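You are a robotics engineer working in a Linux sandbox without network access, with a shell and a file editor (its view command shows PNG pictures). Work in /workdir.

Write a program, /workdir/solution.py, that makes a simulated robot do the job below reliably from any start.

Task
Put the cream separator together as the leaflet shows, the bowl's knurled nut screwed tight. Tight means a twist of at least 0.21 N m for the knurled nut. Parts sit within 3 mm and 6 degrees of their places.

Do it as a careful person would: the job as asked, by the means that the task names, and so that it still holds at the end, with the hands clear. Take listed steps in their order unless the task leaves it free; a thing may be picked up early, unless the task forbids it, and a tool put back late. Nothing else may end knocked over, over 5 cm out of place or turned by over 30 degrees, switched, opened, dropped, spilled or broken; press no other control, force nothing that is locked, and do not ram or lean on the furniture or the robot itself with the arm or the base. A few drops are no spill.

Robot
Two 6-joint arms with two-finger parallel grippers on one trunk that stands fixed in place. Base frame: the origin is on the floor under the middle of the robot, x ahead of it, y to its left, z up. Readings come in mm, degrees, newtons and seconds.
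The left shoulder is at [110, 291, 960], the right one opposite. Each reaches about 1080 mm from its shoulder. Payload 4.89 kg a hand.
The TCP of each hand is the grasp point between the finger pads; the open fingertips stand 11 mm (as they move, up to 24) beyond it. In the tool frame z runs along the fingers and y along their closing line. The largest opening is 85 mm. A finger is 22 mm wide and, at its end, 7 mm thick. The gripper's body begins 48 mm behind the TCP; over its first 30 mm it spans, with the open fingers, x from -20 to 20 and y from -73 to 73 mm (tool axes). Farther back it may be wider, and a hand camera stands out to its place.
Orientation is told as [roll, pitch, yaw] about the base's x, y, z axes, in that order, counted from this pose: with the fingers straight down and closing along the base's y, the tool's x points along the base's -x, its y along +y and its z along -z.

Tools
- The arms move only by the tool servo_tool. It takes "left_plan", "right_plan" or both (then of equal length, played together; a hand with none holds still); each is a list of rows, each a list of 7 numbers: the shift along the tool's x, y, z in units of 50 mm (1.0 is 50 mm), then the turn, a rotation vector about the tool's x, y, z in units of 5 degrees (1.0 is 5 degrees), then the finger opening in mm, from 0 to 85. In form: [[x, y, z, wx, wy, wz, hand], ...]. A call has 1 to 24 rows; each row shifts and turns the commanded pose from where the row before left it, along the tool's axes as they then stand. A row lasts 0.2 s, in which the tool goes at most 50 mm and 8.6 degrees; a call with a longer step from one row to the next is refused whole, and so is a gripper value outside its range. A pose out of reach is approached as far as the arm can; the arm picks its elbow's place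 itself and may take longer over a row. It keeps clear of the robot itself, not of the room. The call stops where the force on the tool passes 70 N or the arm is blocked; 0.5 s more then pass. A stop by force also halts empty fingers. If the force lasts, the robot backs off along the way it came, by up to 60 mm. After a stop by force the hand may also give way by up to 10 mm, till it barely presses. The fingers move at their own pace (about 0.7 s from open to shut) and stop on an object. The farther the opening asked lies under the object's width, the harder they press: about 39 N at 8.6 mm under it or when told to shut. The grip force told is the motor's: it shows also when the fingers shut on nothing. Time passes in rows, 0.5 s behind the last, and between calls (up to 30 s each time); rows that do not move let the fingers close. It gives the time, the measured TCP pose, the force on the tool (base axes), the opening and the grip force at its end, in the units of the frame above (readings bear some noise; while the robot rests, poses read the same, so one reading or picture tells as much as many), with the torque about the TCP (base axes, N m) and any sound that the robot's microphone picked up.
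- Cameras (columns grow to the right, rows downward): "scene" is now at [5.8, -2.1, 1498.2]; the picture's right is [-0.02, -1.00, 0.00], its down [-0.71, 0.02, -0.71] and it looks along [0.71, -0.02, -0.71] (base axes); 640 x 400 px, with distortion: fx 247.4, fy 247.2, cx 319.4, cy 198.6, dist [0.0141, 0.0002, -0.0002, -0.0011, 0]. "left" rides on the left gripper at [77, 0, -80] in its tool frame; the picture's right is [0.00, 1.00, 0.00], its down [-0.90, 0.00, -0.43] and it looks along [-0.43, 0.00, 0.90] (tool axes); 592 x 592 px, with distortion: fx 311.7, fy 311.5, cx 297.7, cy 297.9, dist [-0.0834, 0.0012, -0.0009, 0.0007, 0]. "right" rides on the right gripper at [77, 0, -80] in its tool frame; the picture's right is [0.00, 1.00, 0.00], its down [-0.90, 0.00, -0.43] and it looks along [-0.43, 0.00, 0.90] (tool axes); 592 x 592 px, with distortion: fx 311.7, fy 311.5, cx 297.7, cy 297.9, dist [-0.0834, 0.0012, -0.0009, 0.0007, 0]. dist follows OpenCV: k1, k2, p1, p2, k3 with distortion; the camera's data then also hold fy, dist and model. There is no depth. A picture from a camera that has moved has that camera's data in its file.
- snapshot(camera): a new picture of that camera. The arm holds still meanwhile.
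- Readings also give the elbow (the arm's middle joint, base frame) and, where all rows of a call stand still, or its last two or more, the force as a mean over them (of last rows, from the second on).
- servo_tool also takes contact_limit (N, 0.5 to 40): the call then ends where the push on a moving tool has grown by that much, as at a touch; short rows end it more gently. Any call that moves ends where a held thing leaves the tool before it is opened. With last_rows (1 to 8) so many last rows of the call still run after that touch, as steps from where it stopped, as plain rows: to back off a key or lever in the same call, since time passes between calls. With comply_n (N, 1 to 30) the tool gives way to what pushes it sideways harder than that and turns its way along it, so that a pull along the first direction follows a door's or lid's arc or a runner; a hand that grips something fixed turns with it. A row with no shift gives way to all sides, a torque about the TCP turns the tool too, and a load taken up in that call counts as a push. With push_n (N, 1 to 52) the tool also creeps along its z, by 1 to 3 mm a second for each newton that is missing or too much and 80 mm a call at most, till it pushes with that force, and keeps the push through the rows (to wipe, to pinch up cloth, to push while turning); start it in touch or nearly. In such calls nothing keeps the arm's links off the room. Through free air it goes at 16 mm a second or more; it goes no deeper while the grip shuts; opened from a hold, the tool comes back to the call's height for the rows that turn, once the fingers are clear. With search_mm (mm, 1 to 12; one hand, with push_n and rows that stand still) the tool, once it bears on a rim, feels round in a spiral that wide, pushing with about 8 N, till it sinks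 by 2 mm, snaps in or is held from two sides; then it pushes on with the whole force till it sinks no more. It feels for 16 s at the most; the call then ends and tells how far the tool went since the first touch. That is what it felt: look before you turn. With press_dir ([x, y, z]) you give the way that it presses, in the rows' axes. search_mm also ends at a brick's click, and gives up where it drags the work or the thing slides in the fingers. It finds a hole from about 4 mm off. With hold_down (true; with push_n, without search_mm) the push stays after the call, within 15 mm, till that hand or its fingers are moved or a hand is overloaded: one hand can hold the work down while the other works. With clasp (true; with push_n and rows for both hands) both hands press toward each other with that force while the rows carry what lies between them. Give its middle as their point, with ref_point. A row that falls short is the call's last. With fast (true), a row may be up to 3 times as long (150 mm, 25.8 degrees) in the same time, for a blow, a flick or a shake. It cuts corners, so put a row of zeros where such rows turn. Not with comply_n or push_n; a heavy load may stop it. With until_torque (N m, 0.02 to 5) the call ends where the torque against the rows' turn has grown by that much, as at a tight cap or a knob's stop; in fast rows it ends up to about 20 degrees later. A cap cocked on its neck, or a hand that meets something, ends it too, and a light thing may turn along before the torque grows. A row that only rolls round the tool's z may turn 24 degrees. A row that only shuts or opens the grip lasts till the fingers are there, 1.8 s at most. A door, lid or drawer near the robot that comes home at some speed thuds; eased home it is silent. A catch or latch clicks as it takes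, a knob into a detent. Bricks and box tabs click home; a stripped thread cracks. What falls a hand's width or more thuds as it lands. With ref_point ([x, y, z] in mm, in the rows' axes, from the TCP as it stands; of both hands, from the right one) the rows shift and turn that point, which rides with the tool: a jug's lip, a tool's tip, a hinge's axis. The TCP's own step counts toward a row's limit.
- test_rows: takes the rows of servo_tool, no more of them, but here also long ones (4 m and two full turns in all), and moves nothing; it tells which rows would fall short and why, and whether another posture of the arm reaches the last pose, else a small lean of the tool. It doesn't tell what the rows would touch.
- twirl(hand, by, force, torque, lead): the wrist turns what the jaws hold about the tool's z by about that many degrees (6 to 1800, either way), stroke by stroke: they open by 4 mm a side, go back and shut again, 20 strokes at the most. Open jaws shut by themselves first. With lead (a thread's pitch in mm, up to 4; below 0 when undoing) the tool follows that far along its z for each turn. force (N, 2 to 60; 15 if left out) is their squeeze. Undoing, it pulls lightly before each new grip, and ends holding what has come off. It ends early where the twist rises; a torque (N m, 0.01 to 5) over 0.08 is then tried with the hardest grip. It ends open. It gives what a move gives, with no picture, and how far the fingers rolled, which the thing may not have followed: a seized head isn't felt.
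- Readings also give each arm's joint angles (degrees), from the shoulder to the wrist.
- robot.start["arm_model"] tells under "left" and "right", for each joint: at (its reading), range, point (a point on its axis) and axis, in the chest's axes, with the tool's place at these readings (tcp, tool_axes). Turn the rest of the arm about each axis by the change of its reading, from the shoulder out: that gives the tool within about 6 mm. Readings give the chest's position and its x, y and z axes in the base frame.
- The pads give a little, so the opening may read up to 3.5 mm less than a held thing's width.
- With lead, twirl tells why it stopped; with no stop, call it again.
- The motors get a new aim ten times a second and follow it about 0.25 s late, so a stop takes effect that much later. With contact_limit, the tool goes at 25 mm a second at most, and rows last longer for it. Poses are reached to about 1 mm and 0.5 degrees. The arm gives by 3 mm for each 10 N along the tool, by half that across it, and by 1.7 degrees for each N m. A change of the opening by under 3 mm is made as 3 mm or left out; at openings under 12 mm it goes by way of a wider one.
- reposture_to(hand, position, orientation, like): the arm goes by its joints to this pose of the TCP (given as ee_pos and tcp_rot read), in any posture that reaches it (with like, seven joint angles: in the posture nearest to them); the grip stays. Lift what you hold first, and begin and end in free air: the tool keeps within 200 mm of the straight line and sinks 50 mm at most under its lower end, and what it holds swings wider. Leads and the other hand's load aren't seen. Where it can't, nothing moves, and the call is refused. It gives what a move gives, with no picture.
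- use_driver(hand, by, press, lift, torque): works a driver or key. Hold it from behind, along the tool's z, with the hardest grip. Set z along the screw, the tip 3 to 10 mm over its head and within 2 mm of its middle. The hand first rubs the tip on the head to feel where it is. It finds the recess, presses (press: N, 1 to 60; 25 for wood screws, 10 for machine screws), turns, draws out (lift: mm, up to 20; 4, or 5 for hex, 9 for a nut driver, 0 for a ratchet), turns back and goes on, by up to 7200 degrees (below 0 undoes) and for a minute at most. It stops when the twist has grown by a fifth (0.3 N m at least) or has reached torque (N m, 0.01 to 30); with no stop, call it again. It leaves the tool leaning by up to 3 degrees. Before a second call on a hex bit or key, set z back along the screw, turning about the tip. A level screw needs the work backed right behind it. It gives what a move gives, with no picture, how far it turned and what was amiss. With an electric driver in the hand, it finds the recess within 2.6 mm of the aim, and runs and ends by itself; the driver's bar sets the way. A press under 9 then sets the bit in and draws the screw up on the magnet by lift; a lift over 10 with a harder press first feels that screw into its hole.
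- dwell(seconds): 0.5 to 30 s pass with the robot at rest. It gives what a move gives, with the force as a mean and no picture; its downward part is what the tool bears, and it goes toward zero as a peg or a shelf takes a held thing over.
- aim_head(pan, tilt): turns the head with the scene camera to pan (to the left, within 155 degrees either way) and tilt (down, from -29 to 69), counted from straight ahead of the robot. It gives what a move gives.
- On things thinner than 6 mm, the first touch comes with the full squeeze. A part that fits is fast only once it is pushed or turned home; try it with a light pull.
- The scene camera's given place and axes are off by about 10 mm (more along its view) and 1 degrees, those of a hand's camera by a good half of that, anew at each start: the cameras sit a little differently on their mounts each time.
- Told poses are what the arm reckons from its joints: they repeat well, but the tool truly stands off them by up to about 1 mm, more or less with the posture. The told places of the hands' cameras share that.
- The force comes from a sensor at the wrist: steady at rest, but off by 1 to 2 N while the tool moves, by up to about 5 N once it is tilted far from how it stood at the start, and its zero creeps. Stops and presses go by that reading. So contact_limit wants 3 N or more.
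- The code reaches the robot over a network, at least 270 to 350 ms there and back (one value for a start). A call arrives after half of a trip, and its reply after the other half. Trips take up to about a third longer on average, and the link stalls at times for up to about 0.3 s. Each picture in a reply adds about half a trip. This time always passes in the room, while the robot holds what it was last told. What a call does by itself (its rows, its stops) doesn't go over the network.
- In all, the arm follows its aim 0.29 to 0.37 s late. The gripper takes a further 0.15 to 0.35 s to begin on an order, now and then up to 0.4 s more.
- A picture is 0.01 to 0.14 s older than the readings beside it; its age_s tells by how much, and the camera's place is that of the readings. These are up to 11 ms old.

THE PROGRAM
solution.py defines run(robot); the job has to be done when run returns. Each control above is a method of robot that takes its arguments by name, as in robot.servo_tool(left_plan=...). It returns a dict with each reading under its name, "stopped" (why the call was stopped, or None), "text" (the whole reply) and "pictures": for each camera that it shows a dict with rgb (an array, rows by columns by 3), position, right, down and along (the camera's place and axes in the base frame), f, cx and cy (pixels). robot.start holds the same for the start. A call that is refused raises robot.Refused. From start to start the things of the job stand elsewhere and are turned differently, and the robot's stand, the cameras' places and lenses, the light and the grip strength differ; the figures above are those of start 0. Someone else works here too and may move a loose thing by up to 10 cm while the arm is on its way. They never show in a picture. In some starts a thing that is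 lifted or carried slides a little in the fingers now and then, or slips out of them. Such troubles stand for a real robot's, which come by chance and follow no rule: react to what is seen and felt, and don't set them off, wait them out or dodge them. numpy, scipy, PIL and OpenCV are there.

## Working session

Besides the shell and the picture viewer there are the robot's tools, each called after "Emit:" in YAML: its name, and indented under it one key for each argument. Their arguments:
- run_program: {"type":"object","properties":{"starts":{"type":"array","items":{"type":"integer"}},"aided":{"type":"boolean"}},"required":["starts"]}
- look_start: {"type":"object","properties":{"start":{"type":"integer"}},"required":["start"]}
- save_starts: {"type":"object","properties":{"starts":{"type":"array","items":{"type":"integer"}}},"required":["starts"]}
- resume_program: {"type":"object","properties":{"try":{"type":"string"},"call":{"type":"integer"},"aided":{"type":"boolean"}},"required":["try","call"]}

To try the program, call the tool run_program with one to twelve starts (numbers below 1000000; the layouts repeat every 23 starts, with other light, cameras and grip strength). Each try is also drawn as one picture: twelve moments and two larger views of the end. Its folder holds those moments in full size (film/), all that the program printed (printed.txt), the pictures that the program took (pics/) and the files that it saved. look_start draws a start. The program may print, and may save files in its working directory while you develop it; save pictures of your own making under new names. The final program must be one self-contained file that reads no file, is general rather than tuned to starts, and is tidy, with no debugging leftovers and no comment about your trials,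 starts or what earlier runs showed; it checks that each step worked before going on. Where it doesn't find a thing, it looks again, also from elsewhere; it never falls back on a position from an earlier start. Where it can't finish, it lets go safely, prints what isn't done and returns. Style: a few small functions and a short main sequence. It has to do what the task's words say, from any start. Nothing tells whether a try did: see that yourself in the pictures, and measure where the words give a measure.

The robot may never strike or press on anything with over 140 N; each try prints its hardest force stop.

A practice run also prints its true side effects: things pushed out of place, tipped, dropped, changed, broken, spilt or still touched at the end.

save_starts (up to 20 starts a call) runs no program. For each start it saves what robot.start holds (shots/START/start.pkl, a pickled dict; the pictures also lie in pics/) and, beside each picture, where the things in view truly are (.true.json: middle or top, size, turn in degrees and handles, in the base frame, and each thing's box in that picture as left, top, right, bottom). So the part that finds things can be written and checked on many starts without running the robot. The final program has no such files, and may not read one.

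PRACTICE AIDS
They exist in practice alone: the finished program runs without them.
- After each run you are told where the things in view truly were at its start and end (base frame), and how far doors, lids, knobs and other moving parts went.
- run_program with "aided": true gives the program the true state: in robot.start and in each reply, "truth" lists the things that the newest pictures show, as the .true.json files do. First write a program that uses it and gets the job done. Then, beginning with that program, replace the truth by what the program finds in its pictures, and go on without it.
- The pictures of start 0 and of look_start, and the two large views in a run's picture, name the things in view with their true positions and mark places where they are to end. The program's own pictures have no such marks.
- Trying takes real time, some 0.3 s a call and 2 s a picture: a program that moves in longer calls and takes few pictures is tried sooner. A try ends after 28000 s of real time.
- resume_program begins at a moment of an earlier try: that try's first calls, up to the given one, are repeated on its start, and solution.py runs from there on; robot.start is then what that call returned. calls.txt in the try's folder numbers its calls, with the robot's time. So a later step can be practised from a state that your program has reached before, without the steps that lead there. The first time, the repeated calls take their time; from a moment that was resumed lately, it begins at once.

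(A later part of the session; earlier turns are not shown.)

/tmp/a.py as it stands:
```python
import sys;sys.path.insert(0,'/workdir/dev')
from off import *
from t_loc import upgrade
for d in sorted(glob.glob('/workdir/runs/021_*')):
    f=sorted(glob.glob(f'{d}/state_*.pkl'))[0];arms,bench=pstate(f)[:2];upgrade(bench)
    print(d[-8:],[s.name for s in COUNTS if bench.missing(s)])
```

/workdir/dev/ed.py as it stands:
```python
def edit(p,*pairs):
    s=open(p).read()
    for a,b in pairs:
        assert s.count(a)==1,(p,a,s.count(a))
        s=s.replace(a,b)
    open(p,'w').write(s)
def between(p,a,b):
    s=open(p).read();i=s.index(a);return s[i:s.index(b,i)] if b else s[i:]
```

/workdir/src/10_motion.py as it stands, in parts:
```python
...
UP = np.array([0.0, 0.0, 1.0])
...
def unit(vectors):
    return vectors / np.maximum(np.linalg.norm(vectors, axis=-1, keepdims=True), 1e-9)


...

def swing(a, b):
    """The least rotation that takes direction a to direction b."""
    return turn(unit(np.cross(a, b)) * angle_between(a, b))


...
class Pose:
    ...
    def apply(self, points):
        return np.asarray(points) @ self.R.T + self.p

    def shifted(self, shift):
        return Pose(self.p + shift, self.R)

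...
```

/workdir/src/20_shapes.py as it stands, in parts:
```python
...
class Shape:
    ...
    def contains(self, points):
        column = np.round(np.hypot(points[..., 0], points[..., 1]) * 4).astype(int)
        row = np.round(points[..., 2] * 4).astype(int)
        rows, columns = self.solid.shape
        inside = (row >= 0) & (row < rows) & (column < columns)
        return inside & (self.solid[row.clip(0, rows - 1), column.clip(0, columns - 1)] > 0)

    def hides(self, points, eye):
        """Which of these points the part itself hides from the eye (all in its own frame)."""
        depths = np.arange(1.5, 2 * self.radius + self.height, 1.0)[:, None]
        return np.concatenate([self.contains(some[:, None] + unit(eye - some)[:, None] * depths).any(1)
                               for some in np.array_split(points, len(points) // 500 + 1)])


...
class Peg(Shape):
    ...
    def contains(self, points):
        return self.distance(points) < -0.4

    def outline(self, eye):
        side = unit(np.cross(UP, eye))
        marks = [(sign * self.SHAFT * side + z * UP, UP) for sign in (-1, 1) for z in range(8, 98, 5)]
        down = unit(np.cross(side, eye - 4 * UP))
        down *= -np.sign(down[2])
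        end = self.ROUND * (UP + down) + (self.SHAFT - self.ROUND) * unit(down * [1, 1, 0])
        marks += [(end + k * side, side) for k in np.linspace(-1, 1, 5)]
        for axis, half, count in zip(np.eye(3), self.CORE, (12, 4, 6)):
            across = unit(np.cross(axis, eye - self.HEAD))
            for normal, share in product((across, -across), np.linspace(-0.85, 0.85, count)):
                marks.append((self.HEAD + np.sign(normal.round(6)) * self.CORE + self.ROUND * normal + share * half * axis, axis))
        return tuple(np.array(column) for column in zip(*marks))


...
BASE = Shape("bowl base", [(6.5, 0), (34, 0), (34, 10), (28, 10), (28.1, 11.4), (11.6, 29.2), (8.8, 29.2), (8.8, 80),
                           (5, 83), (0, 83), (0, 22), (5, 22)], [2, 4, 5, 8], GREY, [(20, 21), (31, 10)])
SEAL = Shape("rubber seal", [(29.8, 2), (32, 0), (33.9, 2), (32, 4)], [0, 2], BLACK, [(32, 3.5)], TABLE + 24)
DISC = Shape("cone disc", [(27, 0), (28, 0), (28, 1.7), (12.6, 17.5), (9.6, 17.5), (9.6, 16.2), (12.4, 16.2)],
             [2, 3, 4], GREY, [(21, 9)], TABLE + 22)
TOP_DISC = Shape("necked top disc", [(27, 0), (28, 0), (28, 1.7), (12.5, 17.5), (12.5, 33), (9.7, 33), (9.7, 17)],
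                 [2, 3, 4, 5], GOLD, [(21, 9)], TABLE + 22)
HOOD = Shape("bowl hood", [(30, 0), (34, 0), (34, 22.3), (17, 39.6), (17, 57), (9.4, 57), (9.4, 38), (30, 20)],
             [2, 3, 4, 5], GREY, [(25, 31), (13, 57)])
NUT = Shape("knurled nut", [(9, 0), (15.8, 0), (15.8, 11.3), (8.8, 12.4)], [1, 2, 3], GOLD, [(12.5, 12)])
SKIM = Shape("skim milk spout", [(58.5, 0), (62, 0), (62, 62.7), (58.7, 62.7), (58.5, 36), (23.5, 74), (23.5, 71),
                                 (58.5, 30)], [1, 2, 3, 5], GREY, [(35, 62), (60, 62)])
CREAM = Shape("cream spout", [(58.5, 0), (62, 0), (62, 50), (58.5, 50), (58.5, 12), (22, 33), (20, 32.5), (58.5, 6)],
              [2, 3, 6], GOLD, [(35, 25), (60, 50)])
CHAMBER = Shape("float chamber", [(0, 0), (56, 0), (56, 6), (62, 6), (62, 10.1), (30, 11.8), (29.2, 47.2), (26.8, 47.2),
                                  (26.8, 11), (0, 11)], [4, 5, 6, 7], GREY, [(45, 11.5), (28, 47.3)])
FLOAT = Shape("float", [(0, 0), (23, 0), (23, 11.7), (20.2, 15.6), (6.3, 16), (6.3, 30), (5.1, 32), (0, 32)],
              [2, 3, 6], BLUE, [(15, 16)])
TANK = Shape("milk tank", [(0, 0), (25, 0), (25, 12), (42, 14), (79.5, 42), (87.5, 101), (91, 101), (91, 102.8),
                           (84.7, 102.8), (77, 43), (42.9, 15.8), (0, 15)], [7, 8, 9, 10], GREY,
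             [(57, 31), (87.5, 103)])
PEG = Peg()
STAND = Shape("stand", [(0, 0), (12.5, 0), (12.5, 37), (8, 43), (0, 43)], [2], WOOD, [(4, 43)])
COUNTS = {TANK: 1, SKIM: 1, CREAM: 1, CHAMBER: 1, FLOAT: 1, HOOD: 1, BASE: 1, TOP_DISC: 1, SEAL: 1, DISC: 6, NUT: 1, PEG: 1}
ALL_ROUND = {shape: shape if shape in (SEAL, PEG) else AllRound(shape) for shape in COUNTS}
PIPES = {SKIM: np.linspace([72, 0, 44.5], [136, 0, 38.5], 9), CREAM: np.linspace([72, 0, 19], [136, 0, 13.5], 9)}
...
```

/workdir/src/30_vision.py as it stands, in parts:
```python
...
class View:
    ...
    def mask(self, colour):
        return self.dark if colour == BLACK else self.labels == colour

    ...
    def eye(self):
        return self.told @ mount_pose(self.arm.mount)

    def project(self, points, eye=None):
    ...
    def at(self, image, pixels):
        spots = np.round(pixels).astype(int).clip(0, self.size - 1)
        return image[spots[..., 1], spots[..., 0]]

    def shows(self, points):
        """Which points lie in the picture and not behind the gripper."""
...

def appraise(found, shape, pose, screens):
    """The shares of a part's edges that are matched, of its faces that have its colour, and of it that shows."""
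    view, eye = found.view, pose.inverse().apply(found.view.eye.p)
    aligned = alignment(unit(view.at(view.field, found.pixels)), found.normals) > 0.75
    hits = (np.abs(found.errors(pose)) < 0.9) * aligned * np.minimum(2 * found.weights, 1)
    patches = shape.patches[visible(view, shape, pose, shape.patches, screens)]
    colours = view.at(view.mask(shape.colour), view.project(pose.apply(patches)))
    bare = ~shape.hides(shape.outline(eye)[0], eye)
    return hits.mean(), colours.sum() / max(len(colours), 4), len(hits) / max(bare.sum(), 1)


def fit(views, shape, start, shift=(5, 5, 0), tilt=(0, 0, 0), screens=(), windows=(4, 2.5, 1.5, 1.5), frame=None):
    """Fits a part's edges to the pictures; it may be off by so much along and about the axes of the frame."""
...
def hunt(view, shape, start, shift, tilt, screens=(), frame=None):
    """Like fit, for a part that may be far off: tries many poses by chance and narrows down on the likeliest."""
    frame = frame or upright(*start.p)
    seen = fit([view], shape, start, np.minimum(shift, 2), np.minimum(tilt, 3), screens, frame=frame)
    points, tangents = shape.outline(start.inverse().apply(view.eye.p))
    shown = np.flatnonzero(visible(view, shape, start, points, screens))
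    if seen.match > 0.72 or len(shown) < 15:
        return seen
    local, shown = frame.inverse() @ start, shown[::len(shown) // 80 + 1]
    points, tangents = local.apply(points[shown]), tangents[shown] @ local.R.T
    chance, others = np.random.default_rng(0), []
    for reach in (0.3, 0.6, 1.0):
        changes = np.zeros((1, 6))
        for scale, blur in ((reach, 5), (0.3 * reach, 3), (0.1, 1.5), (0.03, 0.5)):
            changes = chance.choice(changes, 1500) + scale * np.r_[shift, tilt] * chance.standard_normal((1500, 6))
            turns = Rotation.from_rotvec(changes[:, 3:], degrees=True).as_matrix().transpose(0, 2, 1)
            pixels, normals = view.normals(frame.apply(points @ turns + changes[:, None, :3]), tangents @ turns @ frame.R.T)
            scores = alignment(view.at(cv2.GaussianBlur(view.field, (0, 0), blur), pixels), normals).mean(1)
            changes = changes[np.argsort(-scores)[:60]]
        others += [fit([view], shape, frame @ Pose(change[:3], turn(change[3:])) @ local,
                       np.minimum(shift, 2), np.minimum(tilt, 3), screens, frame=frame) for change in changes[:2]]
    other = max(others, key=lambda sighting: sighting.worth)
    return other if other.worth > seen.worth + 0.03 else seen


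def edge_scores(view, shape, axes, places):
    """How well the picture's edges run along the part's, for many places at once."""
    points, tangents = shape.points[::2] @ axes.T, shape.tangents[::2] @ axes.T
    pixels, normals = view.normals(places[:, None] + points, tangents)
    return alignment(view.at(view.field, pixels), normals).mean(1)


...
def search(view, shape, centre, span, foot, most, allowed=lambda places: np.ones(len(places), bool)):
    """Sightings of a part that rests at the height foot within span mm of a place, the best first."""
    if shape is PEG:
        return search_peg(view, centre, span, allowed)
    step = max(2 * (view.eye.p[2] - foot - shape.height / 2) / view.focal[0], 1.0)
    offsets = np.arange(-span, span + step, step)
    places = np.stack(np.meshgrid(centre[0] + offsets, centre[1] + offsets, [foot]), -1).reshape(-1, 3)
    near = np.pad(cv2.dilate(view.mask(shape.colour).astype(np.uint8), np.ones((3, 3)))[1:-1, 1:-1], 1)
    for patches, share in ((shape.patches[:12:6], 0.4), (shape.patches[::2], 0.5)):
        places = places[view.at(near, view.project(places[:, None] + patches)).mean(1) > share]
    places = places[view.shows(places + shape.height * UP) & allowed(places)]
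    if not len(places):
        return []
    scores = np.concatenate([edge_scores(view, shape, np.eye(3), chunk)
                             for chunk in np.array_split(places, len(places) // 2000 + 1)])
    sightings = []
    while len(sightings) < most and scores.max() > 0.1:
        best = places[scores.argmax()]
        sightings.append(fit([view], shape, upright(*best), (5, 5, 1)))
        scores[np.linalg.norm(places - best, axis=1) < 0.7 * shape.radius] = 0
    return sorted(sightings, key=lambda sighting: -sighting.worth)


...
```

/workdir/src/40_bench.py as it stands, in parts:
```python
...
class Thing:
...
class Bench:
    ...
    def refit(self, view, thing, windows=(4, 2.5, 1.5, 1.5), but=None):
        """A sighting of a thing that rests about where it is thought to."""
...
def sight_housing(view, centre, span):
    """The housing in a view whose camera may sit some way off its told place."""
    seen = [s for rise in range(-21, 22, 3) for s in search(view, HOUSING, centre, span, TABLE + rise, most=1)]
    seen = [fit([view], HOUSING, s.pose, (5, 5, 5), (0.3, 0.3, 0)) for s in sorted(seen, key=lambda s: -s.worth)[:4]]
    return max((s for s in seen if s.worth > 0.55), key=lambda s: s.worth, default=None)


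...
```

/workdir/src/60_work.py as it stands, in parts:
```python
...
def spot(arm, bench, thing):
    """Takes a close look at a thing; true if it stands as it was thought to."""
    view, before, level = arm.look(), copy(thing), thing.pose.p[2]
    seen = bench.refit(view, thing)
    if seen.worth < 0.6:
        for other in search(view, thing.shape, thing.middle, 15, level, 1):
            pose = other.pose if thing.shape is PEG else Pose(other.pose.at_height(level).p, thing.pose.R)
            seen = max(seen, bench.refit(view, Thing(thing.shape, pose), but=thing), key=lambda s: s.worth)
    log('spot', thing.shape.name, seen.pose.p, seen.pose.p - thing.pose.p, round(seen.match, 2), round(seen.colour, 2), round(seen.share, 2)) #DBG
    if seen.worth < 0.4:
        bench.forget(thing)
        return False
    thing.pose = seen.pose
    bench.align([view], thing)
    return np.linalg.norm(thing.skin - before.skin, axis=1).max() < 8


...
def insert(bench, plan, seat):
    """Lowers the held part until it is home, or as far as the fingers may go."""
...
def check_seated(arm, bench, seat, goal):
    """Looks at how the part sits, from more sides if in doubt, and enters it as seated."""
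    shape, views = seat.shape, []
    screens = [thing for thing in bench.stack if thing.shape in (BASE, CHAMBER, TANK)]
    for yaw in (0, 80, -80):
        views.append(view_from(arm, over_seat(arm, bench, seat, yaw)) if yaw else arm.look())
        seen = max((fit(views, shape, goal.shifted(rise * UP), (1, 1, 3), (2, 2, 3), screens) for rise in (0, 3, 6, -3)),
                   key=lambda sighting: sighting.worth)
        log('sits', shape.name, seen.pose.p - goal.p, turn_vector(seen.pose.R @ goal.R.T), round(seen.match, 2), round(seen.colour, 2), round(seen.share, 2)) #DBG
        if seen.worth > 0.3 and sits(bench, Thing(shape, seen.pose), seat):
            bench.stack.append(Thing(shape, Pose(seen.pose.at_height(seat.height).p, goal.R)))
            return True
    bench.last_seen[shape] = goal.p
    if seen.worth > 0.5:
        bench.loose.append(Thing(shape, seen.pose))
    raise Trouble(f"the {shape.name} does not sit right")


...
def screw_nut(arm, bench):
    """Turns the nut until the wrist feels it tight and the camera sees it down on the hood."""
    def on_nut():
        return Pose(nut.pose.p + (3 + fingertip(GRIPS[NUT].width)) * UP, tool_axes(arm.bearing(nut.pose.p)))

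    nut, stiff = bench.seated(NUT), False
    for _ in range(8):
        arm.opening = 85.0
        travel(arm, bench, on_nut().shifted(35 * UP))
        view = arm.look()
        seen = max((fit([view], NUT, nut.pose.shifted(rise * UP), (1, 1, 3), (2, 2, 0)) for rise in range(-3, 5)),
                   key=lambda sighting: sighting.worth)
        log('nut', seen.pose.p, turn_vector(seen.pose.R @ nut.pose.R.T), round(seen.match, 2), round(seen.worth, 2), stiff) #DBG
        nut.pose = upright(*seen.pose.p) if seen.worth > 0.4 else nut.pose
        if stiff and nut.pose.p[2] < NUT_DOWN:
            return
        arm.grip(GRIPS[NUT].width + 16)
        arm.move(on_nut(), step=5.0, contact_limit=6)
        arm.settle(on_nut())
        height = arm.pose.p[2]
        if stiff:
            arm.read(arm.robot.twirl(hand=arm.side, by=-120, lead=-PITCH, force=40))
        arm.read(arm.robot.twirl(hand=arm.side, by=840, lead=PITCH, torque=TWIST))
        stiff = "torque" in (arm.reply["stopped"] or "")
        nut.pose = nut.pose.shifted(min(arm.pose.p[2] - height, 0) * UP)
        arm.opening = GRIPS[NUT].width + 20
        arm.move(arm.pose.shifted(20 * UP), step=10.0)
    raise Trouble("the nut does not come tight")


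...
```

```bash
cd /workdir && python3 - <<'EOF'
import sys;sys.path.insert(0,'/workdir/dev')
from ed import *
p='/workdir/src/30_vision.py'
old=between(p,'''    step = max(2 * (view.eye.p[2]''','''    sightings = []\n''')
new='''    step = max(2 * (view.eye.p[2] - foot - shape.height / 2) / view.focal[0], 1.0)
    offsets = np.arange(-span, span + step, step)
    places = np.stack(np.meshgrid(centre[0] + offsets, centre[1] + offsets, [foot]), -1).reshape(-1, 3)
    near = np.pad(cv2.dilate(view.mask(shape.colour).astype(np.uint8), np.ones((3, 3)))[1:-1, 1:-1], 1)
    for patches, share in ((shape.patches[:12:6], 0.4), (shape.patches[::2], 0.5)):
        places = places[in_chunks(lambda some: view.at(near, view.project(some[:, None] + patches)).mean(1), places) > share]
    places = places[view.shows(places + shape.height * UP) & allowed(places)]
    if not len(places):
        return []
    scores = in_chunks(lambda some: edge_scores(view, shape, some), places)
'''
edit(p,(old,new),
('''def edge_scores(view, shape, axes, places):
    """How well the picture's edges run along the part's, for many places at once."""
    points, tangents = shape.points[::2] @ axes.T, shape.tangents[::2] @ axes.T
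    pixels, normals = view.normals(places[:, None] + points, tangents)
''','''def edge_scores(view, shape, places):
    """How well the picture's edges run along those of the standing part, for many places at once."""
    pixels, normals = view.normals(places[:, None] + shape.points[::2], shape.tangents[::2])
'''),
('''        places = places[in_chunks(lambda some: view.at(near, view.project(some[:, None] + patches)).mean(1), places) > share]
''','''        shares = in_chunks(lambda some: view.at(near, view.project(some[:, None] + patches)).mean(1), places)
        places = places[shares > share]
'''),
('''            pixels, normals = view.normals(frame.apply(points @ turns + changes[:, None, :3]), tangents @ turns @ frame.R.T)
''','''            moved = frame.apply(points @ turns + changes[:, None, :3])
            pixels, normals = view.normals(moved, tangents @ turns @ frame.R.T)
'''))
p='/workdir/src/20_shapes.py'
edit(p,('''        return np.concatenate([self.contains(some[:, None] + unit(eye - some)[:, None] * depths).any(1)
                               for some in np.array_split(points, len(points) // 500 + 1)])
''','''        return in_chunks(lambda some: self.contains(some[:, None] + unit(eye - some)[:, None] * depths).any(1), points)
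'''),
('''                marks.append((self.HEAD + np.sign(normal.round(6)) * self.CORE + self.ROUND * normal + share * half * axis, axis))
''','''                ridge = self.HEAD + np.sign(normal.round(6)) * self.CORE + self.ROUND * normal
                marks.append((ridge + share * half * axis, axis))
'''),
('''COUNTS = {TANK: 1, SKIM: 1, CREAM: 1, CHAMBER: 1, FLOAT: 1, HOOD: 1, BASE: 1, TOP_DISC: 1, SEAL: 1, DISC: 6, NUT: 1, PEG: 1}''',
'''COUNTS = {TANK: 1, SKIM: 1, CREAM: 1, CHAMBER: 1, FLOAT: 1, HOOD: 1, BASE: 1, TOP_DISC: 1, SEAL: 1, DISC: 6, NUT: 1,
          PEG: 1}'''))
edit('/workdir/src/10_motion.py',('''def swing(a, b):''','''def in_chunks(function, items):
    return np.concatenate([function(some) for some in np.array_split(items, len(items) // 1000 + 1)])


def swing(a, b):'''))
edit('/workdir/src/60_work.py',('''        seen = max((fit(views, shape, goal.shifted(rise * UP), (1, 1, 3), (2, 2, 3), screens) for rise in (0, 3, 6, -3)),
                   key=lambda sighting: sighting.worth)
''','''        seen = best_of(fit(views, shape, goal.shifted(z * UP), (1, 1, 3), (2, 2, 3), screens) for z in (0, 3, 6, -3))
'''),('''        seen = max((fit([view], NUT, nut.pose.shifted(rise * UP), (1, 1, 3), (2, 2, 0)) for rise in range(-3, 5)),
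                   key=lambda sighting: sighting.worth)
''','''        seen = best_of(fit([view], NUT, nut.pose.shifted(z * UP), (1, 1, 3), (2, 2, 0)) for z in range(-3, 5))
'''),('''max(seen, bench.refit(view, Thing(thing.shape, pose), but=thing), key=lambda s: s.worth)''','''best_of([seen, bench.refit(view, Thing(thing.shape, pose), but=thing)])'''))
edit('/workdir/src/30_vision.py',('''def appraise(''','''def best_of(sightings):
    return max(sightings, key=lambda sighting: sighting.worth, default=None)


def appraise('''),('max(others, key=lambda sighting: sighting.worth)','best_of(others)'))
edit('/workdir/src/40_bench.py',('max((s for s in seen if s.worth > 0.55), key=lambda s: s.worth, default=None)','best_of(s for s in seen if s.worth > 0.55)'))
EOF
python3 dev/lint.py; python3 /tmp/a.py; ./res.sh
```

```text
unused globals {'run', 'AllRound'}
unused methods set() unused attrs {'force', 'moment'}
long [] lines 1729
big [('hunt', 23), ('pick', 25), ('true_pipe', 23), ('screw_nut', 25)]
import ['109188', '57136'] 1
14 ['283160', '218708'] 2
bench ['283160', '222240'] 3
stock ['283160', '225696'] 29
fix ['283160', '225696'] 31
[array([668.1 , 507.14, 752.29])]
strays ['294732', '225712'] 31
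locate ['294732', '226880'] 45
15
RESUME = None
```

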